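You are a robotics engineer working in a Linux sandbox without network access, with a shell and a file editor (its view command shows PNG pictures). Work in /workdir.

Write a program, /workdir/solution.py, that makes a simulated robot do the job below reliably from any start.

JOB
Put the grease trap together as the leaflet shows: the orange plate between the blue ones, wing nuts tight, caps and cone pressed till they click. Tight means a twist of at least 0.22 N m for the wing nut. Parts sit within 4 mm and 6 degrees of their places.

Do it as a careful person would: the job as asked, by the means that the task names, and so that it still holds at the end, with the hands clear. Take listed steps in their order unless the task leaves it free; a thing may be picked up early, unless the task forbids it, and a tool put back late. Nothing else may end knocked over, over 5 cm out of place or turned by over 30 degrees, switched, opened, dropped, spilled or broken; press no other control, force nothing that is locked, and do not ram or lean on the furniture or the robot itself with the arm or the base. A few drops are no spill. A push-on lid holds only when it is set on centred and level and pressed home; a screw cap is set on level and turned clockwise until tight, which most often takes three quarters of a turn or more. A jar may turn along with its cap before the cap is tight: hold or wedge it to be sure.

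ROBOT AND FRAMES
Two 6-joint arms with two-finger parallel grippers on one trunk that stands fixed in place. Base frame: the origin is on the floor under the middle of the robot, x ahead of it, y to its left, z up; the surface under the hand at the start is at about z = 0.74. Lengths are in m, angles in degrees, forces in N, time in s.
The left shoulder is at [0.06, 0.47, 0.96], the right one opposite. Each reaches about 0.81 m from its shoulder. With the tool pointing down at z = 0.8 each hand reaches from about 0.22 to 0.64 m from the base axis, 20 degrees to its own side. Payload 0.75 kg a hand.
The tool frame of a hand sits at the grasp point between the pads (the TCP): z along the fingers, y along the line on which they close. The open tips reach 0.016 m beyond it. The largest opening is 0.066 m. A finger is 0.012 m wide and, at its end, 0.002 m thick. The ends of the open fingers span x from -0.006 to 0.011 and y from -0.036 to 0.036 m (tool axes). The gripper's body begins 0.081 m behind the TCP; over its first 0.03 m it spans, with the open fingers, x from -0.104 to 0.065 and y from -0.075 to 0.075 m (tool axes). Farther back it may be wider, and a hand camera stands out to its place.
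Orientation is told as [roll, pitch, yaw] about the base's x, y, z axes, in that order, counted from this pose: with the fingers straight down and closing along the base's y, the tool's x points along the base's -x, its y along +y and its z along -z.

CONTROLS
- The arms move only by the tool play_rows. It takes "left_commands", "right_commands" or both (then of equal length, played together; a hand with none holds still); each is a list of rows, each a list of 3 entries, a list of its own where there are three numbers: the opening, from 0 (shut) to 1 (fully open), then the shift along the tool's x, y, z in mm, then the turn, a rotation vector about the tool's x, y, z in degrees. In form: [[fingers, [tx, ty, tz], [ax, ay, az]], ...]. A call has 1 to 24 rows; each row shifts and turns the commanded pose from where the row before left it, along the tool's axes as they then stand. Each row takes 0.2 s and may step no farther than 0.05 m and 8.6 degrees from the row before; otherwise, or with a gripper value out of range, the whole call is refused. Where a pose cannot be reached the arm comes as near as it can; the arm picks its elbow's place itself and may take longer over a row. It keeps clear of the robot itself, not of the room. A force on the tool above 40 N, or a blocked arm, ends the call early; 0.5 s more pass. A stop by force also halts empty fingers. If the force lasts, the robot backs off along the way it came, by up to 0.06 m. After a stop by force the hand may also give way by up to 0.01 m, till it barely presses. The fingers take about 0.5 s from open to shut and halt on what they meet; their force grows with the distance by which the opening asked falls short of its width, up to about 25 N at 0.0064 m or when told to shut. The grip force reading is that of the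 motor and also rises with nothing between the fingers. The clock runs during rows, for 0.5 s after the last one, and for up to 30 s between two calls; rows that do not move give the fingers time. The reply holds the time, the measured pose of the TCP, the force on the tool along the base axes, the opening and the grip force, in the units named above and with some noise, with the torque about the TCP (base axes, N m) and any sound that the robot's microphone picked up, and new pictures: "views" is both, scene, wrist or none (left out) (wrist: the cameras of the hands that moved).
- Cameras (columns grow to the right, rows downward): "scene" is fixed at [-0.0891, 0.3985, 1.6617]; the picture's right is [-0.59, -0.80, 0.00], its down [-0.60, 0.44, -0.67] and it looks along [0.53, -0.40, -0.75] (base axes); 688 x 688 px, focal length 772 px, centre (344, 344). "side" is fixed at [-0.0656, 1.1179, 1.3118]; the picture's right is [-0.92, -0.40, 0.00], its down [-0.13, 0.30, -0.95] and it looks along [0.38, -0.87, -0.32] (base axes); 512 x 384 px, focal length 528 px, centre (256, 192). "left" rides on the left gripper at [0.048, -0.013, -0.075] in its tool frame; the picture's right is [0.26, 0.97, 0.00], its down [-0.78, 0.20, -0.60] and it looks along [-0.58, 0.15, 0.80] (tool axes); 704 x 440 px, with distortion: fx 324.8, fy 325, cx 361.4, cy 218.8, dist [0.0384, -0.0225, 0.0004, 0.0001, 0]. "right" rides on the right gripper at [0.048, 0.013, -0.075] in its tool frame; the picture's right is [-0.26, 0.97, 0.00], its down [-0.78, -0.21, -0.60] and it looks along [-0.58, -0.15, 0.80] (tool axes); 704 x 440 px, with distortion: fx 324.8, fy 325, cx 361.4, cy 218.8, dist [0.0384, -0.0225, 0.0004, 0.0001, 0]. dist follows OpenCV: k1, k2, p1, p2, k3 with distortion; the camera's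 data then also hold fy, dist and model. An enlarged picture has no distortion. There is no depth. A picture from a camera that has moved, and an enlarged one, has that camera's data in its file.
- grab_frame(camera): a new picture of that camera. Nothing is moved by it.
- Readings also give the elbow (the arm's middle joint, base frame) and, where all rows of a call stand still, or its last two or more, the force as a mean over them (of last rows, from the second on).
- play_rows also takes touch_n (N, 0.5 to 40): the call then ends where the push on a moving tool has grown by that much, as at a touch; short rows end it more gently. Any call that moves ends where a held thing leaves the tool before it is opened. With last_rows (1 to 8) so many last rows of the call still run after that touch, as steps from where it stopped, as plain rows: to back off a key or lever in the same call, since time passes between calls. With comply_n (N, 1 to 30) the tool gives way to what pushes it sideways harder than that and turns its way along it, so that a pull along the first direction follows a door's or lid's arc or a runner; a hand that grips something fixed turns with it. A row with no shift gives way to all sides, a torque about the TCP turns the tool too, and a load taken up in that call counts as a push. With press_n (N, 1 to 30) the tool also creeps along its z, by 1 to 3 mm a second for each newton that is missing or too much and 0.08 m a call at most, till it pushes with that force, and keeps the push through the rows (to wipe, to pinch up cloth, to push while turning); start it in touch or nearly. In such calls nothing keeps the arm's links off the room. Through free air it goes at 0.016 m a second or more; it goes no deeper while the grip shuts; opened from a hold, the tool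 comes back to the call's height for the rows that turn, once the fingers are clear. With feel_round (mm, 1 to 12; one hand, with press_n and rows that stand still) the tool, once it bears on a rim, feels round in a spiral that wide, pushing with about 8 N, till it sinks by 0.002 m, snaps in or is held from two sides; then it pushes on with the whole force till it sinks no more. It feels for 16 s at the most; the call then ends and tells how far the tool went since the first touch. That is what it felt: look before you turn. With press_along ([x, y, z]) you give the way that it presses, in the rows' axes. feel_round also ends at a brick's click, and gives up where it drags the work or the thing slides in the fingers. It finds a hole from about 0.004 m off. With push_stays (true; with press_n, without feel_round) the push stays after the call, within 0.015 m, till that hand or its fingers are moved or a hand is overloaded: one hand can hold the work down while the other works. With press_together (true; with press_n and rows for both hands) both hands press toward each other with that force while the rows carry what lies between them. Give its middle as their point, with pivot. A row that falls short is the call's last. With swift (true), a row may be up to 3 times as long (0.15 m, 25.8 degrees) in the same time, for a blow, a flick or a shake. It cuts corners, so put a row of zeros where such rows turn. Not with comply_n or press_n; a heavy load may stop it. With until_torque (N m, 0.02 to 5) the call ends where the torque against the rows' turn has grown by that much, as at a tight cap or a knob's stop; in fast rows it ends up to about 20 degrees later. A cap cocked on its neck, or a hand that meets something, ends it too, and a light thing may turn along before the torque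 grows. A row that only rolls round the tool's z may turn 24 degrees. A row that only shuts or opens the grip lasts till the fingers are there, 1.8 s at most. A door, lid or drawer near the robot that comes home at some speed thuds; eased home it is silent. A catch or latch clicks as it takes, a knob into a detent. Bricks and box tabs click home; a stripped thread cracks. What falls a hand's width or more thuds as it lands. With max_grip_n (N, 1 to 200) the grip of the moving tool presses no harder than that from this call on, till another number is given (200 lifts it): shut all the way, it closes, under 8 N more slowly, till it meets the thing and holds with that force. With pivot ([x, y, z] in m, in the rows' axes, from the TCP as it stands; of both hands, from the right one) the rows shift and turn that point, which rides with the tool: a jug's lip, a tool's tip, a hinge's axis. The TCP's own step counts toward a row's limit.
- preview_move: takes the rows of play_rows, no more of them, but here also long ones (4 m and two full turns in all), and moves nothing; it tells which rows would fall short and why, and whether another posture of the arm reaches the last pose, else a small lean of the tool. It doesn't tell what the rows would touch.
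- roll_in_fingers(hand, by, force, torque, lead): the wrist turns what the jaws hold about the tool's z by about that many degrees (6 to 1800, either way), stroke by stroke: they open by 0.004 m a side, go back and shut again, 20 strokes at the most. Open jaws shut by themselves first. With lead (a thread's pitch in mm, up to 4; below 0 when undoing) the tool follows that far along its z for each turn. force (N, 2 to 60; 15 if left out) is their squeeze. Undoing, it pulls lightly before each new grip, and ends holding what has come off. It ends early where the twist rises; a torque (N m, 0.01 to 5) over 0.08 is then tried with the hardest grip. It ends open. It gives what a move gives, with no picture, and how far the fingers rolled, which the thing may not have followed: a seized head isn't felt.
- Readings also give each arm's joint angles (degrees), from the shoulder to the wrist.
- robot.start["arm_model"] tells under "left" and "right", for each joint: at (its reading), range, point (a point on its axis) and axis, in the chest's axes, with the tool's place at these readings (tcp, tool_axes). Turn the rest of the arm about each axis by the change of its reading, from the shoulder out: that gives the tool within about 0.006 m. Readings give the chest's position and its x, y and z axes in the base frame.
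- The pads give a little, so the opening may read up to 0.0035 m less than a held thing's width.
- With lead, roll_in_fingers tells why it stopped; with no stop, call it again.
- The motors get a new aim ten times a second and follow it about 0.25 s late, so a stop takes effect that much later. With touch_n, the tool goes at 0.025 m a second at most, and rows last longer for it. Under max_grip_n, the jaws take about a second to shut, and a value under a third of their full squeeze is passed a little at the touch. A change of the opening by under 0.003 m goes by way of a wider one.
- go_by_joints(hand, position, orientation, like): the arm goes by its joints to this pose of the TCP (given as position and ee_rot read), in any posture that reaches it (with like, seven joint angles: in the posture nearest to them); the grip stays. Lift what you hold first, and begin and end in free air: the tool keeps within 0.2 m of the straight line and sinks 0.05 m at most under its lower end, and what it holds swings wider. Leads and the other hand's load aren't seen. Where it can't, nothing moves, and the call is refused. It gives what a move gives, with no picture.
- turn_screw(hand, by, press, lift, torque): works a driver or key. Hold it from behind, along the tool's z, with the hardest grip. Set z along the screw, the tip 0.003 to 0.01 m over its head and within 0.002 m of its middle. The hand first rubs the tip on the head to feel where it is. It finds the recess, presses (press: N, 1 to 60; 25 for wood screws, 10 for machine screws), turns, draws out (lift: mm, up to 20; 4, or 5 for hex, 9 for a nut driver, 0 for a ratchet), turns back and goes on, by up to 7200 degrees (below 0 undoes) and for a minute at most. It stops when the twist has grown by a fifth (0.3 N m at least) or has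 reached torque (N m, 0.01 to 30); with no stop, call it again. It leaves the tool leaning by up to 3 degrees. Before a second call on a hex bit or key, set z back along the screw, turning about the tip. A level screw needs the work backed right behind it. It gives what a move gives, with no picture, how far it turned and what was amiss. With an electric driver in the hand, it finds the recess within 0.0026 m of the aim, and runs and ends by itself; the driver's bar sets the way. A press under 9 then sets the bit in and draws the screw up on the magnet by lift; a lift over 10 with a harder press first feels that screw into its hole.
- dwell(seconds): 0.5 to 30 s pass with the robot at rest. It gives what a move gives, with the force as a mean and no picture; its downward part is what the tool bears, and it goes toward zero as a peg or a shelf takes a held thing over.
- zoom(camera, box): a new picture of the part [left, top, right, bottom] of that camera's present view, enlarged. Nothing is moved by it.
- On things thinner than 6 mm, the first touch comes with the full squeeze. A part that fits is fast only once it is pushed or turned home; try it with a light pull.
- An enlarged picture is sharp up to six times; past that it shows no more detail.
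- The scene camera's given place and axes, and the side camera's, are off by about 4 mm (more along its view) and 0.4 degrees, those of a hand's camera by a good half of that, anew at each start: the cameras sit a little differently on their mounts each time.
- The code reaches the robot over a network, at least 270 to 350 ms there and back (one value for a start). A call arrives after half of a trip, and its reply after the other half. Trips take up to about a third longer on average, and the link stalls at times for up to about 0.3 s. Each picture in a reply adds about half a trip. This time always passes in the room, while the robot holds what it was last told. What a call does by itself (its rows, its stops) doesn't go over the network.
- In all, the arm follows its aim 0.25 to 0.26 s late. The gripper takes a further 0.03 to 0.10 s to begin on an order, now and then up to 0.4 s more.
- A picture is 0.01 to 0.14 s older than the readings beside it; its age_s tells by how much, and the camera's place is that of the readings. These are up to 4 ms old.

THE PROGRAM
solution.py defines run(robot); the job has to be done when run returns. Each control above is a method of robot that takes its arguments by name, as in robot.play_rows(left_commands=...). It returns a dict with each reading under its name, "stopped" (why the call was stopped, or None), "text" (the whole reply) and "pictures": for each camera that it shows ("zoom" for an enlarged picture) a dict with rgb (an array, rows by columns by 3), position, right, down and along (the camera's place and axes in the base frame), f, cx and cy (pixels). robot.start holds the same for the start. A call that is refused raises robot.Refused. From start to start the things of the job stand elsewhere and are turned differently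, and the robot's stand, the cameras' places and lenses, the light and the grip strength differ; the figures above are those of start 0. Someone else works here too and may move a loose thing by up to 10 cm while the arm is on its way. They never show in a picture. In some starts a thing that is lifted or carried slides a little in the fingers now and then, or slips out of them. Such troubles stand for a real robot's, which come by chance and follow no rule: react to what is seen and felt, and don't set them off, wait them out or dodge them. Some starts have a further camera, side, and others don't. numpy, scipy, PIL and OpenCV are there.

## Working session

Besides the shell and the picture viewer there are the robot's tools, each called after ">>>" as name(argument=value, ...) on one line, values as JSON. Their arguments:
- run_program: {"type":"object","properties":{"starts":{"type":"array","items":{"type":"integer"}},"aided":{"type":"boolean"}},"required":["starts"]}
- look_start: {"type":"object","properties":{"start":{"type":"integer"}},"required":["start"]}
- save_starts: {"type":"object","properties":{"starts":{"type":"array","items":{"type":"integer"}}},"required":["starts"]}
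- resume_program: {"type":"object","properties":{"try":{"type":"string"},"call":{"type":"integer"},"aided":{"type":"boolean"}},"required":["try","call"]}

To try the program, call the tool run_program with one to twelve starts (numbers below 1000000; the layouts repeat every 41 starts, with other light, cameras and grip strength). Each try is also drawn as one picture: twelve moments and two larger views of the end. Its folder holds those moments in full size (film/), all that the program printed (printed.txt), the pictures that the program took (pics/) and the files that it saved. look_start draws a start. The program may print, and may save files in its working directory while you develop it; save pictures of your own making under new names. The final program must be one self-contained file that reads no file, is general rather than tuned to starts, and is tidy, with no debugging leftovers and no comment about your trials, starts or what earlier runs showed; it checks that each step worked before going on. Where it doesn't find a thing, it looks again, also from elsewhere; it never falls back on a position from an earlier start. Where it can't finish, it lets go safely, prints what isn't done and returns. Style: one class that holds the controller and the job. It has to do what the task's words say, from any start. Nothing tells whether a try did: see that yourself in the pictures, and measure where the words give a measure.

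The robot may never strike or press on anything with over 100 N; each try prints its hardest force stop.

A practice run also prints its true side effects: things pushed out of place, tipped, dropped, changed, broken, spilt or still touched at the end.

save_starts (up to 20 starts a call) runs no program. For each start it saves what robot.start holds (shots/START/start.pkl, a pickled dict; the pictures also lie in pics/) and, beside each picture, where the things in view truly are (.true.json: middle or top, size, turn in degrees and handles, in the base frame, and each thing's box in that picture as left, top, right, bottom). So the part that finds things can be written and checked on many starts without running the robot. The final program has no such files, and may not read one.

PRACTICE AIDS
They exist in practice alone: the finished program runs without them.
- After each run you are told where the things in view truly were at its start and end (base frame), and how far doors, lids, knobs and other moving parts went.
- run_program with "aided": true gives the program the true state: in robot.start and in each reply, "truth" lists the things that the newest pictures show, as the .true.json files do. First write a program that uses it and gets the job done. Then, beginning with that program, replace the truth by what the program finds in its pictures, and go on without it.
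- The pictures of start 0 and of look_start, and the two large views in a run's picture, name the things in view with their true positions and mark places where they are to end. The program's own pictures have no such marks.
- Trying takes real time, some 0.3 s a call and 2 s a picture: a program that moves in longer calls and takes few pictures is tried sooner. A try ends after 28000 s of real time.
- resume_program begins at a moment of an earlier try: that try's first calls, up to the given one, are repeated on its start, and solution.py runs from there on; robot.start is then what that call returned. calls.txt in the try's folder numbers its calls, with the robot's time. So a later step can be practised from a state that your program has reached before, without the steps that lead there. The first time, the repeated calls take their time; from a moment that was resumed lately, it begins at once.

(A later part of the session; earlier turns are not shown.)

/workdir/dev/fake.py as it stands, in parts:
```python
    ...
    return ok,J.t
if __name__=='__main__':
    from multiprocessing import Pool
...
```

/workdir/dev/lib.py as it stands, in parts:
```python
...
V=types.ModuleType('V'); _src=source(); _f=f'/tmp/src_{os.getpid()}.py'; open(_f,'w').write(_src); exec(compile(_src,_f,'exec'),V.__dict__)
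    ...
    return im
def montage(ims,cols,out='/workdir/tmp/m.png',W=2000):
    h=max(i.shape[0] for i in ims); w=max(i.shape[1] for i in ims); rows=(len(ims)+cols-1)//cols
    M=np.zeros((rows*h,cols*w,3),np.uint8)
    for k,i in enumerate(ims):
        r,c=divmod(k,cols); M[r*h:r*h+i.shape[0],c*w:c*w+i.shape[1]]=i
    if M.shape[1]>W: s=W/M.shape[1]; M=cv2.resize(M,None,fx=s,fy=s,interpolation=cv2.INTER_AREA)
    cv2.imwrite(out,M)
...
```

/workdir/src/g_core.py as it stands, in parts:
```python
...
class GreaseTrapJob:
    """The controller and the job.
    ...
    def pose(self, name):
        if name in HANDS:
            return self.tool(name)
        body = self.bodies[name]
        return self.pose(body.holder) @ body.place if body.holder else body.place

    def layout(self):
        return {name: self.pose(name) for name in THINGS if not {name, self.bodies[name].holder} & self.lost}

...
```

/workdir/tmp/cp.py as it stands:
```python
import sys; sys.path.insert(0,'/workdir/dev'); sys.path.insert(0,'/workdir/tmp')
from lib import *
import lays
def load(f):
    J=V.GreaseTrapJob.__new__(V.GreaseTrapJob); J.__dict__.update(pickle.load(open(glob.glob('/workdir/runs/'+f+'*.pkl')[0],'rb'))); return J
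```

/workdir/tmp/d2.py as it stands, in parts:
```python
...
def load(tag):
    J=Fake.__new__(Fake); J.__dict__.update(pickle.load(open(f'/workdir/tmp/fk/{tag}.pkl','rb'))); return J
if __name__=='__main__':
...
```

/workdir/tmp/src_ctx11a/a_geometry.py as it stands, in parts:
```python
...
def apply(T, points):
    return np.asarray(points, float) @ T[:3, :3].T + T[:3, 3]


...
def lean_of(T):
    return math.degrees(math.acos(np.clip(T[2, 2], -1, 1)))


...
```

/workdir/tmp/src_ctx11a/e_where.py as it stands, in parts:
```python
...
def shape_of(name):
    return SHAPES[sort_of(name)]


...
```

```bash
cd /workdir; grep -E "TRIAL|SETBACK|!!|TAKE|SET DOWN|FIND" runs/041_start68/log.txt | cut -c1-330; cat tmp/fk_s1.txt | cut -c1-400
```

```text
[413 t734 r0] TAKE cap right tilt 0 cost 0.3
[414 t645 r3]   !! play_rows None {'left hand out of reach, approached as far as the arm can': 'row 2 (row 2: the arm is stretched; short by 0.021 m and 1.0 degrees)', 'heard': 'thud'}
[439 t689 r83]   !! play_rows stopped in row 4 (right hand): it sank and bears again, or is held from two sides; the commanded pose is now the measured one {'the right tool went since the first touch': [-0.003, -0.0027, -0.0175], 'heard': 'snap'}
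[441 t690 r87] TRIAL (3.5, 0) 4 height -1.9 time 5 lean 13.1 [0.38, -0.075, 0.798] [0.373, 0.022, 0.808] stopped in row 4 (right hand): it sank and bears again, or is held from two sides; the commanded pose is now the measured one
[444 t694 r99]   !! play_rows None {'heard': 'pop'}
[454 t708 r132]   !! play_rows stopped in row 4 (right hand): it sank and bears again, or is held from two sides; the commanded pose is now the measured one {'the right tool went since the first touch': [-0.0012, 0.0017, -0.0032], 'heard': 'snap'}
[456 t710 r135] TRIAL (3.5, 0) 8 height -1.3 time 5 lean 0.2 [0.374, -0.076, 0.791] [0.373, 0.021, 0.808] stopped in row 4 (right hand): it sank and bears again, or is held from two sides; the commanded pose is now the measured one
[472 t746 r219]   !! play_rows None {'the right tool went since the first touch': [0.001, -0.001, -0.0053]}
[474 t746 r223] TRIAL (-3.5, 0) 4 height -0.5 time 21 lean 1.6 [0.372, -0.077, 0.806] [0.373, 0.022, 0.808] None
[491 t782 r309]   !! play_rows None {'the right tool went since the first touch': [-0.0001, -0.0012, -0.0071]}
[493 t783 r314] TRIAL (-3.5, 0) 8 height 6.9 time 18 lean 1.5 [0.37, -0.077, 0.812] [0.373, 0.022, 0.808] None
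[495 t783 r320] SETBACK the cap has slid in the fingers
[500 t795 r348]   !! play_rows None {'left hand out of reach, approached as far as the arm can': "row 10 (row 10: the arm would meet the robot's body; short by 0.012 m and 2.0 degrees)"}
[501 t796 r350]   !! play_rows None {'left hand out of reach, approached as far as the arm can': "row 1 (row 1: the arm would meet the robot's body; short by 0.045 m and 8.0 degrees)"}
[502 t800 r359]   !! play_rows None {'left hand out of reach, approached as far as the arm can': "row 14 (row 14: the arm would meet the robot's body; short by 0.006 m and 1.0 degrees)"}
[508 t809 r377] TAKE lid right tilt 10 cost 0.9
[518 t830 r405]   !! play_rows stopped in row 11 (right hand): the held thing left the tool; the commanded pose is now the measured one {}
[518 t830 r405] SETBACK the part has slipped out of the fingers
[522 t836 r410]   !! play_rows None {'left hand out of reach, approached as far as the arm can': "row 6 (row 6: the arm would meet the robot's body; short by 0.009 m and 1.0 degrees)"}
[524 t838 r413]   !! play_rows None {'left hand out of reach, approached as far as the arm can': "row 1 (row 1: the arm would meet the robot's body; short by 0.046 m and 7.0 degrees)"}
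[525 t838 r414]   !! play_rows None {'left hand out of reach, approached as far as the arm can': "row 1 (row 1: the arm would meet the robot's body; short by 0.008 m and 3.0 degrees)"}
[525 t838 r414] FIND {'lid'}
[531 t858 r450] TAKE lid right tilt 10 cost 0.9
[551 t900 r530]   !! play_rows stopped in row 4 (right hand): it sank and bears again, or is held from two sides; the commanded pose is now the measured one {'the right tool went since the first touch': [-0.0057, -0.0029, -0.0183]}
[553 t901 r535] TRIAL (3.5, 0) 4 height 1.4 time 11 lean 0.2 [0.374, -0.076, 0.79] [0.373, 0.022, 0.808] stopped in row 4 (right hand): it sank and bears again, or is held from two sides; the commanded pose is now the measured one
[566 t933 r606]   !! play_rows None {'the right tool went since the first touch': [-0.0006, -0.007, -0.0007]}
[568 t934 r611] TRIAL (3.5, 0) 8 height 19.6 time 20 lean 2.6 [0.374, -0.076, 0.79] [0.373, 0.022, 0.808] None
[581 t967 r698]   !! play_rows None {'the right tool went since the first touch': [-0.0014, -0.003, -0.0021]}
[583 t968 r703] TRIAL (-3.5, 0) 4 height 1.5 time 22 lean 0.8 [0.374, -0.076, 0.79] [0.373, 0.022, 0.808] None
[594 t987 r748]   !! play_rows stopped in row 4 (right hand): it sank and bears again, or is held from two sides; the commanded pose is now the measured one {'the right tool went since the first touch': [0.0023, 0.001, -0.0102]}
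[596 t988 r753] TRIAL (-3.5, 0) 8 height 0.8 time 9 lean 0.9 [0.374, -0.076, 0.79] [0.373, 0.022, 0.808] stopped in row 4 (right hand): it sank and bears again, or is held from two sides; the commanded pose is now the measured one
[607 t1007 r801]   !! play_rows stopped in row 4 (right hand): it sank and bears again, or is held from two sides; the commanded pose is now the measured one {'the right tool went since the first touch': [-0.002, -0.0059, -0.0184]}
[609 t1008 r806] TRIAL (0, 3.5) 4 height 1.8 time 10 lean 1.0 [0.374, -0.076, 0.79] [0.373, 0.022, 0.808] stopped in row 4 (right hand): it sank and bears again, or is held from two sides; the commanded pose is now the measured one
[623 t1030 r856]   !! play_rows stopped in row 4 (right hand): it sank and bears again, or is held from two sides; the commanded pose is now the measured one {'the right tool went since the first touch': [-0.0022, -0.0049, -0.0184]}
[625 t1031 r860] TRIAL (0, 3.5) 8 height 1.2 time 10 lean 0.6 [0.374, -0.076, 0.79] [0.373, 0.022, 0.808] stopped in row 4 (right hand): it sank and bears again, or is held from two sides; the commanded pose is now the measured one
[640 t1053 r915]   !! play_rows stopped in row 4 (right hand): it sank and bears again, or is held from two sides; the commanded pose is now the measured one {'the right tool went since the first touch': [0.0009, 0.0043, -0.018]}
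[642 t1054 r920] TRIAL (0, -3.5) 4 height 1.5 time 8 lean 0.6 [0.374, -0.076, 0.79] [0.373, 0.021, 0.808] stopped in row 4 (right hand): it sank and bears again, or is held from two sides; the commanded pose is now the measured one
[656 t1072 r962]   !! play_rows stopped in row 4 (right hand): it sank and bears again, or is held from two sides; the commanded pose is now the measured one {'the right tool went since the first touch': [0.0, 0.002, -0.018]}
[658 t1073 r966] TRIAL (0, -3.5) 8 height 1.5 time 5 lean 0.8 [0.374, -0.076, 0.79] [0.373, 0.021, 0.808] stopped in row 4 (right hand): it sank and bears again, or is held from two sides; the commanded pose is now the measured one
0/1 ok t1323 c614 p112 cpu17 >basket:l0 >pipe:r28 >cap:r10 >nut in:l0 >nut out:r20 >cone:r0 HAUL[0.38 0.02]@319
1/1 ok t1447 c646 p116 cpu17 >basket:l0 >pipe:r10 >cap:r10 >nut in:l20 >cone:r0 HAUL[0.38 0.02]@278 *drop baffle out 1* [the held thing left the tool] *drop baffle out 1* [the held thing left the tool] *drop cone 0* [the held thing left the tool]
2/1 ok t1327 c617 p112 cpu16 >basket:l10 >pipe:l49 >cap:r20 >nut in:l20 >nut out:r20 >cone:r0 HAUL[0.39 0.02]@312
3/1 ok t1404 c633 p115 cpu17 >pipe:r35 >cap:r20 >nut in:l20 >nut out:r10 >cone:r0 HAUL[0.38 0.02]@267 *drop weir 1* [the held thing left the tool] >weir:l2
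4/1 ok t1440 c663 p119 cpu17 >basket:l0 >pipe:r35 >cap:r10 >nut in:l0 >nut out:r20 >cone:r0 >vent:r0 HAUL[0.38 0.02]@359 *drop lid 0* [the held thing left the tool]
5/1 FAIL t534 c233 p40 cpu10 >basket:l0 >pipe:r10 >cap:r20 >nut in:l0 >cone:r0 >nut out:r0 HAUL[0.38 0.02]@308 basket:l0 baffle in:l10 *drop baffle in 1* [the held thing left the tool] [the baffle in can't be taken up] [the baffle in can't be taken up] [the baffle in can't be taken up]
6/1 FAIL t1150 c522 p94 cpu16 >basket:l0 >cap:r20 >nut in:l20 >cone:r0 >nut out:r10 HAUL[0.43 0.02]@267 basket:l0 *drop basket 1* [the held thing left the tool] basket:l42 baffle in:l20 baffle out:l35 weir:l28 pipe:r0 cap:r0 *drop cap 0* [the held thing left the tool] cap:r0 lid:r20 nut in:l0 nut out:r0 *drop nut out 3* [the held thing left the tool] [the nut out can't be taken up] [the nut out ca
7/1 FAIL t528 c216 p36 cpu10 >basket:l0 >cap:r10 >nut in:l20 >cone:r0 >nut out:r0 HAUL[0.38 0.02]@272 basket:l0 baffle in:l35 *drop baffle in 1* [the held thing left the tool] [the baffle in can't be taken up] [the baffle in can't be taken up] [the baffle in can't be taken up]
8/1 ok t1502 c680 p122 cpu24 >basket:l28 >pipe:r49 >cap:r28 *drop cap 1* [the held thing left the tool] >nut in:l45 >nut out:r10 >cone:r0 >cap:r0 *drop cap 2* [the held thing left the tool] >cap:r48 >cap:r49 HAUL[ 0.43 -0.01]@499
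9/1 ok t1422 c653 p119 cpu24 >basket:l0 >cap:r28 >nut in:l10 >nut out:r0 >cone:r0 HAUL[0.39 0.02]@278 *drop pipe 2* [the held thing left the tool] >pipe:r50 >pipe:r49
10/1 ok t1654 c738 p133 cpu27 >cap:r20 >nut in:l0 >nut out:r45 >cone:r0 *drop cone 1* [the held thing left the tool] >vent:r0 >cone:r3 HAUL[0.39 0.02]@327 *drop pipe 1* [the held thing left the tool] >pipe:r48 >pipe:r49 <<touch right take:pipe ['weir', 'basket', 'lid'] op53>> *drop cap 1* [the held thing left the tool] >cap:r15 >cap:r35
11/1 FAIL t576 c251 p42 cpu17 >basket:l0 >cap:r10 >nut in:l10 >cone:r10 >nut out:r0 HAUL[0.38 0.02]@281 basket:l0 baffle in:l28 baffle out:l28 *drop baffle out 1* [the held thing left the tool] [the baffle out can't be taken up] [the baffle out can't be taken up] [the baffle out can't be taken up]
12/1 ok t1425 c646 p116 cpu16 >basket:l0 >pipe:r0 >cap:r10 >nut in:l35 >cone:r0 HAUL[0.39 0.02]@291 *drop pipe 1* [the held thing left the tool] >pipe:r49
13/1 FAIL t459 c202 p36 cpu12 >basket:l0 >pipe:r0 >cap:r0 >nut in:r0 >nut in:l0 HAUL[0.36 0.02]@246 basket:l0 baffle in:l20 *drop baffle in 1* [the held thing left the tool] [the baffle in can't be taken up] [the baffle in can't be taken up] [the baffle in can't be taken up]
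14/1 ok t1520 c689 p124 cpu18 >basket:l0 >pipe:r10 >cap:r20 >nut in:l28 >cone:r0 >vent:r10 >nut out:r0 *drop nut out 0* [the held thing left the tool] HAUL[0.38 0.02]@380 *drop weir 1* [the held thing left the tool] *drop weir 1* [the held thing left the tool] >weir:l2
15/1 ok t1401 c637 p114 cpu15 >basket:l0 >cap:r28 >nut in:l10 >nut out:r20 >cone:r0 HAUL[0.38 0.02]@287 *drop weir 1* [the held thing left the tool] >weir:l2
16/1 FAIL t502 c209 p37 cpu9 >basket:l0 >pipe:r10 >cap:r10 >nut in:l42 >cone:r10 HAUL[0.39 0.02]@279 basket:l0 baffle in:l20 *drop baffle in 1* [the held thing left the tool] [the baffle in can't be taken up] [the baffle in can't be taken up] [the baffle in can't be taken up]
17/1 FAIL t655 c244 p41 cpu14 >basket:l0 >pipe:r20 >cap:r28 >nut in:l20 >nut out:r0 >cone:r0 *drop cone 1* [the held thing left the tool] >cone:r42 HAUL[0.39 0.02]@380 basket:l0 *drop basket 1* [the held thing left the tool] basket:l42 *drop basket 1* [the held thing left the tool] [the basket can't be taken up] [the basket can't be taken up] [the basket can't be taken up]
18/1 FAIL t565 c244 p41 cpu16 >basket:l0 >cap:r28 >nut in:l20 >cone:r0 HAUL[0.38 0.02]@244 basket:l0 baffle in:l10 baffle out:l28 *drop baffle out 1* [the held thing left the tool] baffle out:l42 *drop baffle out 1* [the held thing left the tool] [the baffle out can't be taken up] [the baffle out can't be taken up] [the baffle out can't be taken up]
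19/1 ok t1290 c611 p112 cpu16 >basket:l10 >cap:r0 >nut in:r10 >nut in:l20 >nut out:r20 >cone:r0 HAUL[0.43 0.02]@293
20/1 ok t1595 c711 p128 cpu19 >basket:l0 >pipe:r49 >cap:r20 *drop cap 0* [the held thing left the tool] >cap:r0 >nut in:l10 >nut out:r45 >cone:r0 >vent:r0 HAUL[0.39 0.02]@439 *drop baffle in 1* [the held thing left the tool] >baffle in:l2 *drop cone 1* [the held thing left the tool]
21/1 ok t1355 c630 p115 cpu77 >basket:l0 >cap:r20 >nut in:l10 >nut out:r0 >cone:r0 HAUL[0.39 0.02]@260 *drop cone 1* [the held thing left the tool] >cone:l53
22/1 FAIL t1044 c470 p84 cpu24 >cap:r10 >nut in:l0 >nut out:r0 >cone:r0 HAUL[0.38 0.02]@229 basket:l0 baffle in:l10 baffle out:l28 weir:l20 pipe:r10 cap:r0 *drop cap 1* [the held thing left the tool] >cap:r15 >cap:r49 *drop cap 2* [the held thing left the tool] >cap:r44 >cap:r49 cap:r0 lid:r20 *drop lid 0* [the held thing left the tool] lid:r20 *drop lid 0* [the held thing left the tool] *drop lid
23/1 FAIL t704 c327 p55 cpu13 >pipe:r35 >cap:r10 >nut in:l0 *drop nut in 0* [the held thing left the tool] >nut in:l10 >nut out:r0 >cone:r0 >vent:r10 HAUL[0.38 0.02]@358 basket:l0 baffle in:l10 baffle out:l28 weir:l20 *drop weir 1* [the held thing left the tool] [the weir can't be taken up] [the weir can't be taken up] [the weir can't be taken up]
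24/1 ok t1281 c597 p108 cpu22 >basket:l10 >pipe:l0 >cap:r10 >nut in:l42 >cone:r0 HAUL[0.39 0.02]@270
25/1 FAIL t530 c195 p32 cpu114 >pipe:r49 >cap:r20 *drop cap 2* [the held thing left the tool] >cap:r50 >nut in:l10 *drop nut in 1* [the held thing left the tool] >nut out:r0 >cone:r0 >vent:r0 >cap:r49 [there is no room for the nut in] [there is no room for the nut in] [there is no room for the nut in]
26/1 ok t1419 c643 p115 cpu18 >basket:l0 >pipe:r20 >cap:r10 >nut in:l28 >nut out:r28 >cone:r0 HAUL[0.39 0.01]@341 *drop lid 0* [the held thing left the tool]
27/1 ok t1423 c657 p118 cpu22 >basket:l0 >cap:r20 *drop cap 0* [the held thing left the tool] >cap:r10 >nut in:l10 >nut out:r0 >cone:r0 HAUL[0.38 0.02]@316 *drop weir 1* [the held thing left the tool] >weir:l2 *drop weir 1* [the held thing left the tool] >weir:l2 *drop weir 1* [the held thing left the tool]
28/1 FAIL t344 c136 p24 cpu15 >basket:l0 >pipe:r10 *drop pipe 0* [the held thing left the tool] >cap:r20 >nut in:l28 >nut out:r0 *drop nut out 2* [the held thing left the tool] >cone:r0 [there is no room for the nut out] [there is no room for the nut out] [there is no room for the nut out]
29/1 FAIL t863 c398 p71 cpu21 >basket:l0 >cap:r20 >nut in:l10 >nut out:r0 >cone:r0 HAUL[0.39 0.02]@257 basket:l0 baffle in:l20 baffle out:l28 *drop baffle out 1* [the held thing left the tool] baffle out:l42 *drop baffle out 1* [the held thing left the tool] >baffle out:l2 baffle out:l48 weir:l20 pipe:l28 cap:r0 *drop cap 1* [the held thing left the tool] [the cap can't be taken up] [the cap can't
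30/1 FAIL t340 c126 p21 cpu116 >basket:l0 >cap:r0 >nut in:l0 *drop nut in 1* [the held thing left the tool] >cone:r0 >nut out:r0 [there is no room for the nut in] [there is no room for the nut in] [there is no room for the nut in]
31/1 ok t1341 c608 p108 cpu21 >basket:l0 >cap:r10 >nut in:l10 >nut out:r0 >cone:r0 HAUL[0.38 0.02]@301
32/1 ok t1351 c634 p115 cpu15 >basket:l0 >pipe:r10 >cap:r10 *drop cap 0* [the held thing left the tool] >cap:r0 >nut in:l10 >nut out:r10 >cone:r0 HAUL[0.39 0.02]@347
33/1 FAIL t632 c285 p49 cpu12 >basket:l0 >pipe:r10 >cap:r20 >nut in:l10 *drop nut in 0* [the held thing left the tool] >nut in:l0 >nut out:r28 >cone:r0 HAUL[0.39 0.02]@359 basket:l0 baffle in:l35 baffle out:l35 *drop baffle out 1* [the held thing left the tool] [the baffle out can't be taken up] [the baffle out can't be taken up] [the baffle out can't be taken up]
34/1 FAIL t470 c192 p35 cpu12 >basket:l0 >pipe:r10 >cap:r20 >nut in:l35 >cone:r0 HAUL[0.39 0.02]@292 basket:l0 *drop basket 0* [the held thing left the tool] basket:l10 [there is no clear way for the left hand] [there is no clear way for the left hand] basket:l10 [there is no clear way for the left hand]
35/1 FAIL t289 c115 p21 cpu65 >basket:l0 >cap:r0 >nut in:l28 *drop nut in 1* [the held thing left the tool] >lid:r0 >nut out:r0 [there is no room for the nut in] [there is no room for the nut in] [there is no room for the nut in]
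36/1 ok t1278 c590 p104 cpu20 >cap:r35 >nut in:l0 >nut out:r0 >cone:r10 HAUL[0.39 0.02]@238
37/1 FAIL t1469 c642 p116 cpu27 >basket:l0 >pipe:r42 >cap:r20 >nut in:l20 *drop nut in 0* [the held thing left the tool] >nut in:l20 >nut out:r0 >cone:r0 HAUL[0.39 0.02]@358 basket:l0 baffle in:l28 baffle out:l35 *drop baffle out 1* [the held thing left the tool] >baffle out:l18 baffle out:l48 weir:l28 pipe:r10 cap:r10 lid:r20 nut in:l0 nut out:r0 cone:r35 *drop cone 0* [the held thing left the to
38/1 FAIL t590 c242 p42 cpu10 >basket:l0 >pipe:r28 >cap:r20 >nut in:l20 >nut out:r0 *drop nut out 2* [the held thing left the tool] >cone:r0 HAUL[0.39 0.02]@332 basket:l0 *drop basket 0* [the held thing left the tool] basket:l0 baffle in:l35 *drop baffle in 1* [the held thing left the tool] [the baffle in can't be taken up] [the baffle in can't be taken up] [the baffle in can't be taken up]
39/1 FAIL t1073 c495 p88 cpu14 >cap:r0 >nut in:l0 >nut out:r0 >cone:r0 >vent:r0 HAUL[0.38 0.02]@270 basket:l0 baffle in:l10 baffle out:l28 weir:l20 pipe:r10 cap:r0 lid:r10 nut in:l0 nut out:r0 *drop nut out 2* [the held thing left the tool] [the nut out can't be taken up] [the nut out can't be taken up] [the nut out can't be taken up]
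40/1 FAIL t585 c285 p48 cpu11 >cap:r20 >nut in:l0 >nut out:r0 >cone:r0 >vent:r0 HAUL[0.39 0.02]@250 basket:l0 baffle in:l28 baffle out:l35 weir:l42 *drop weir 1* [the held thing left the tool] [the weir can't be taken up] [the weir can't be taken up] [the weir can't be taken up]
ok 20.0 of 41 mean time 1409.8475000000003
```

```bash
cd /workdir; sed -n 1,72p src/d_parts.py; ls tmp/fk | head -50; cat tmp/lay.py | head -40
```

```text
# ---------------------------------------------------------------- the parts (mm, origin under the middle)

SLOTS = {"baffle in": -45, "weir": 5, "baffle out": 55}
RIM, FLOOR, LEDGE, STUD, SOCKET, INLET, LID = 118.2, 9, 43.5, 152, 98, -92.9, 4.8
BEAD = (0, 36, 72, 108, 144, 180)


def tank_mesh():
    spout = [(15 * math.cos(a), 30.7 + 15 * math.sin(a)) for a in np.radians(np.arange(0, 360, 18))]
    solids = [tub([(133.6, 74.3, 3.5, 0), (134.2, 74.9, 4, 0.6), *rounded(134.2, 74.9, 4, RIM - 1.1, 1.3, BEAD),
                   (131.6, 72.3, 1.4, FLOOR)], STEEL),
              lathe([(21, FLOOR), (21, 30.3), (16.5, 30.3), (16.5, FLOOR + 0.3)], WHITE, SOCKET),
              slab((-114.8, 114.8), (-75, -74), (56.3, 92.4), PAPER), prism(spout, 0, 134, 163, WHITE)]
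    for k in (-1, 1):
        solids += [slab((134 * k, 167.8 * k), (-29.8, 29.8), (115.5, RIM), STEEL),
                   lathe([(3.6, RIM), (3.6, 136), (2.6, 137)], STEEL, STUD * k, 12),
                   slab((-131.6, -53.5), (58.2 * k, 72.3 * k), (40, LEDGE), STEEL)]
        solids += [prism([(FLOOR, x + 2.4 * m), (107.4, x + 2.4 * m), (114.2, x + 6 * m), (114.2, x + 8.5 * m),
                          (FLOOR, x + 8.5 * m)], 1, 65.1 * k, 72.3 * k, STEEL) for x in SLOTS.values() for m in (-1, 1)]
    return mesh(*solids)


def lid_mesh():
    return mesh(slab((-168, 168), (-76.8, 76.8), (0, LID), GREEN),
                tub([(35, 8, 2.5, LID), *rounded(35, 8, 2.5, 30, 2.5, (0, 30, 60, 90))], GREEN),
                lathe([(13.2, LID), (13.2, 16.2), (8.5, 16.2), (8.5, LID + 0.1)], GREEN, SOCKET),
                lathe([(21, LID), (21, 20.8), (18, 20.8), (16.5, 19.3), (16.5, LID + 0.1)], GREEN, INLET))


def basket_mesh():
    return mesh(tub([*rounded(35.9, 69, 5.5, 2.5, 2.5, (-90, -60, -30, 0)), *rounded(35.9, 69, 5.5, 57, 1.9, BEAD),
                     (32.1, 65.2, 1.7, 5)], YELLOW), block(33.6, 6.2, (49.3, 67.6), 2, YELLOW))


def plate_mesh(paint, *panes):
    return mesh(block(6, 21, (85, 105.6), 2, paint), *[slab((-1.5, 1.5), y, z, paint) for y, z in panes])


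def nut_mesh():
    wing = [(1, 8.8), (12.7, 20.8), (21.8, 20.5), (23.6, 15.1), (14.4, 7.4)]
    return mesh(lathe([(9.5, 0), (9.5, 14.9), (4.2, 14.9), (4.2, 1)], BLACK, sides=24),
                *[prism([(z, x * k) for z, x in wing], 1, -2.7, 2.7, BLACK) for k in (-1, 1)])


def open_fingers_mesh():
    rings = BLADE.reshape(2, 4, 3)[:, [0, 2, 3, 1]] * 1000 + [0, WIDEST * 500, 0]
    return mesh(loft(rings, BLACK), loft(rings[:, ::-1] * [1, -1, 1], BLACK))


OPEN_FINGERS = open_fingers_mesh()
SHAPES = {
    "tank": tank_mesh(), "lid": lid_mesh(), "basket": basket_mesh(), "nut": nut_mesh(),
    "baffle": plate_mesh(BLUE, ((-70.7, 70.7), (25, 105)), ((-70.7, -56.6), (0, 25)), ((56.6, 70.7), (0, 25))),
    "weir": plate_mesh(ORANGE, ((-70.7, 70.7), (0, 70)), ((-70.7, -56.6), (70, 105)), ((56.6, 70.7), (70, 105)),
                       ((-20, 20), (70, 86))),
    "pipe": mesh(lathe([(14.6, 0), (15.5, 1.4), (15.5, 68.2), (19.6, 68.2), (19.6, 73), (15.5, 73), (15.5, 85.2),
                        (12.5, 85.2), (12.5, 1)], WHITE)),
    "cap": mesh(lathe([(16.2, 12.2), (16.2, 0), (20.4, 0), (20.4, 14.6), (20.13, 15.6), (19.4, 16.33),
                       (18.4, 16.6)], RED)),
    "vent": mesh(lathe([(14, 11.5), (14, 0), (17.7, 0), (17.7, 16.2), (16.6, 17.7)], BLACK)),
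    "cone": mesh(lathe([(14.9, 0), (15.9, 1.5), (15.9, 22), (26, 38), (26, 56), (22.4, 56), (22.4, 39), (12, 22),
                        (12, 1)], GREY)),
    "rack": mesh(slab((-80, 80), (-75, 75), (0, 7.5), WOOD),
                 *[prism([(7.5, x + 2 * m), (47, x + 2 * m), (54.7, x + 5.7 * m), (54.7, x + 8.1 * m),
                          (7.5, x + 8.1 * m)], 1, 52 * k, 74 * k, WOOD)
                   for x in (-55, 0, 55) for m in (-1, 1) for k in (-1, 1)]),
}
RACK_SLOTS = [frame([x, 0, 0.008]) for x in (0.055, 0, -0.055)]


def joined(*bodies):
    return mesh(*[(apply(pose, shape.points), shape.faces, shape.paints) for shape, pose in bodies])
0_1.pkl
10_1.pkl
11_1.pkl
12_1.pkl
13_1.pkl
16_1.pkl
17_1.pkl
18_1.pkl
19_0.pkl
19_1.pkl
1_1.pkl
20_0.pkl
21_0.pkl
22_1.pkl
23_1.pkl
25_1.pkl
28_1.pkl
29_1.pkl
2_1.pkl
30_1.pkl
33_1.pkl
34_1.pkl
35_1.pkl
37_1.pkl
38_1.pkl
39_1.pkl
3_1.pkl
40_1.pkl
5_1.pkl
6_1.pkl
7_1.pkl
8_0.pkl
8_1.pkl
9_0.pkl
9_1.pkl
import sys; sys.path.insert(0,'/workdir/dev')
from lib import *
for st in range(41):
    p=pickle.load(open(f'shots/{st}/start.pkl','rb')); th={}
    for f in glob.glob(f'shots/{st}/pics/*.true.json'):
        for t in json.load(open(f))['things']: th[(t['name'],tuple(t['centre']))]=t
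    T=truth(th.values()); g=lambda n:[t[:2,3] for m,t in T if m==n]
    L=np.array([.06,.47]);R=np.array([.06,-.47]); d=lambda a,b:[round(float(np.linalg.norm(x-b)),2) for x in a]
    print(st,g('tank')[0],'cam',np.round(p['pictures']['scene']['position'],1),'side' if 'side' in p['pictures'] else '    ','nutL',d(g('nut'),L),'pipeR',d(g('pipe'),R),'capR',d(g('cap'),R),'plates',d(g('baffle')+g('weir'),L),'lid',d(g('lid'),R),'bask',d(g('basket'),L))
```

```bash
cd /workdir/tmp; cat > plan.py <<'EOF'
from cp import *
import re
def loadfk(tag):
    J=V.GreaseTrapJob.__new__(V.GreaseTrapJob); J.__dict__.update(pickle.load(open(f'/workdir/tmp/fk/{tag}.pkl','rb'))); return J
def planview(L,bench,title,hot=None,S=420):
    im=np.full((int(.75*S),int(1.5*S),3),255,np.uint8); px=lambda p:np.c_[(.7-p[:,1])*S,(.85-p[:,0])*S].astype(np.int32)
    cv2.rectangle(im,*map(tuple,px(bench)),(200,200,200),1)
    for h in V.HANDS:
        c=tuple(px(V.SHOULDER[h][None])[0])
        for r in (.4,.58): cv2.circle(im,c,int(r*S),(220,220,255),1)
    for n,T in L.items():
        sh=V.shape_of(n); p=V.apply(T,sh.points); col=tuple(int(x) for x in V.PAINTS[sh.paints[0]][::-1]*.8)
        for f in sh.faces: cv2.polylines(im,[px(p[f])],True,col,1)
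        if n==hot: q=px(V.apply(T,np.array([[0,0,0],[0,0,.12]]))); cv2.arrowedLine(im,tuple(q[0]),tuple(q[1]),(0,0,255),1); cv2.circle(im,tuple(q[0]),3,(0,0,255),-1)
    cv2.putText(im,title,(5,15),0,.5,(0,0,0)); return im
if __name__=='__main__':
    ims=[]
    for tag in sys.argv[1:]:
        J=loadfk(tag); msg=J.log[-1]; hot=next((n for n in V.SEATS if 'the '+n in msg),None)
        ims.append(planview(J.layout(),J.bench,tag+' '+msg+(f' lean {V.lean_of(J.pose(hot)):.0f}' if hot else ''),hot))
    while len(ims)%3: ims.append(ims[0]*0)
    cv2.imwrite('/workdir/tmp/m.png',np.vstack([np.hstack(ims[i:i+3]) for i in range(0,len(ims),3)]))
EOF
python plan.py 5_1 7_1 11_1 13_1 16_1 18_1 23_1 33_1 38_1 40_1 17_1 34_1 6_1 25_1 28_1 30_1 35_1 39_1 29_1 22_1 37_1
```

```text
(no output)
```

View /workdir/tmp/m.png

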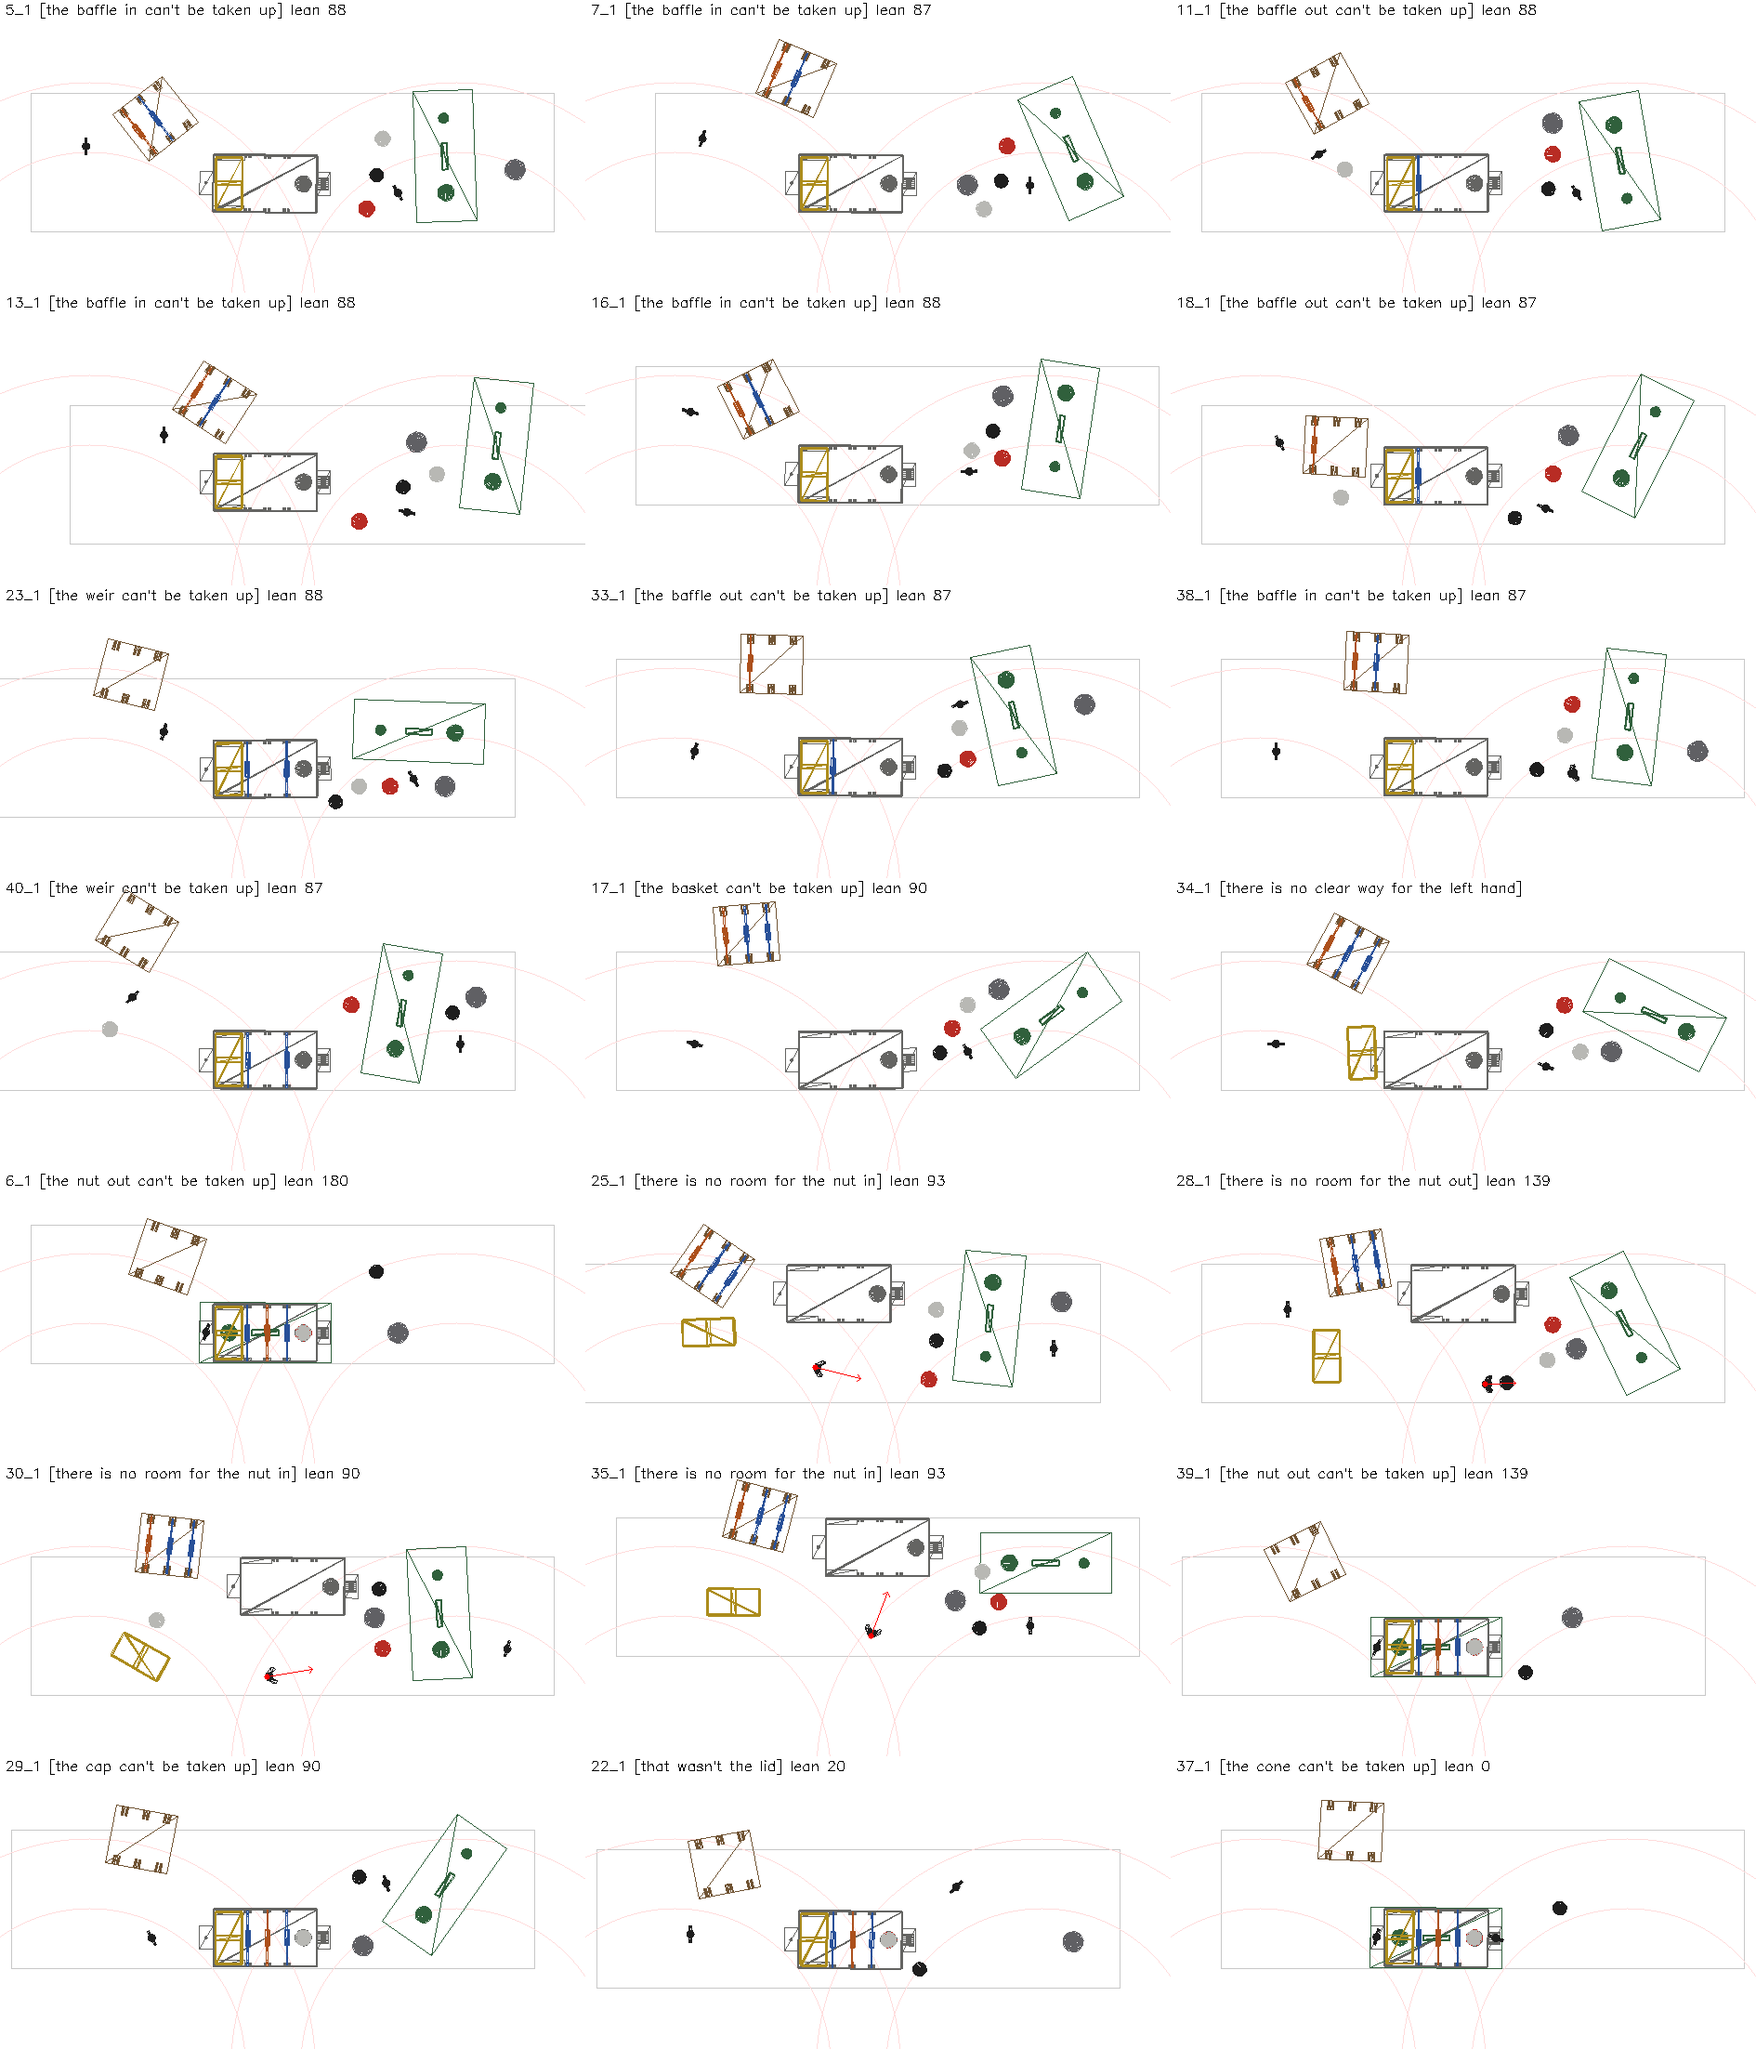

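```bash
cd /workdir; ls; wc -l src/*.py
```

```text
dev
pics
runs
shots
solution.py
src
start0
tmp
    20 src/0_head.py
   107 src/a_geometry.py
   107 src/b_arm.py
    86 src/c_mesh.py
    72 src/d_parts.py
   205 src/e_vision.py
   189 src/e_where.py
   475 src/f_plan.py
   291 src/g_core.py
   132 src/h_look.py
   189 src/i_find.py
   175 src/j_handle.py
   218 src/k_fit.py
   126 src/l_job.py
     2 src/z_run.py
  2394 total
```

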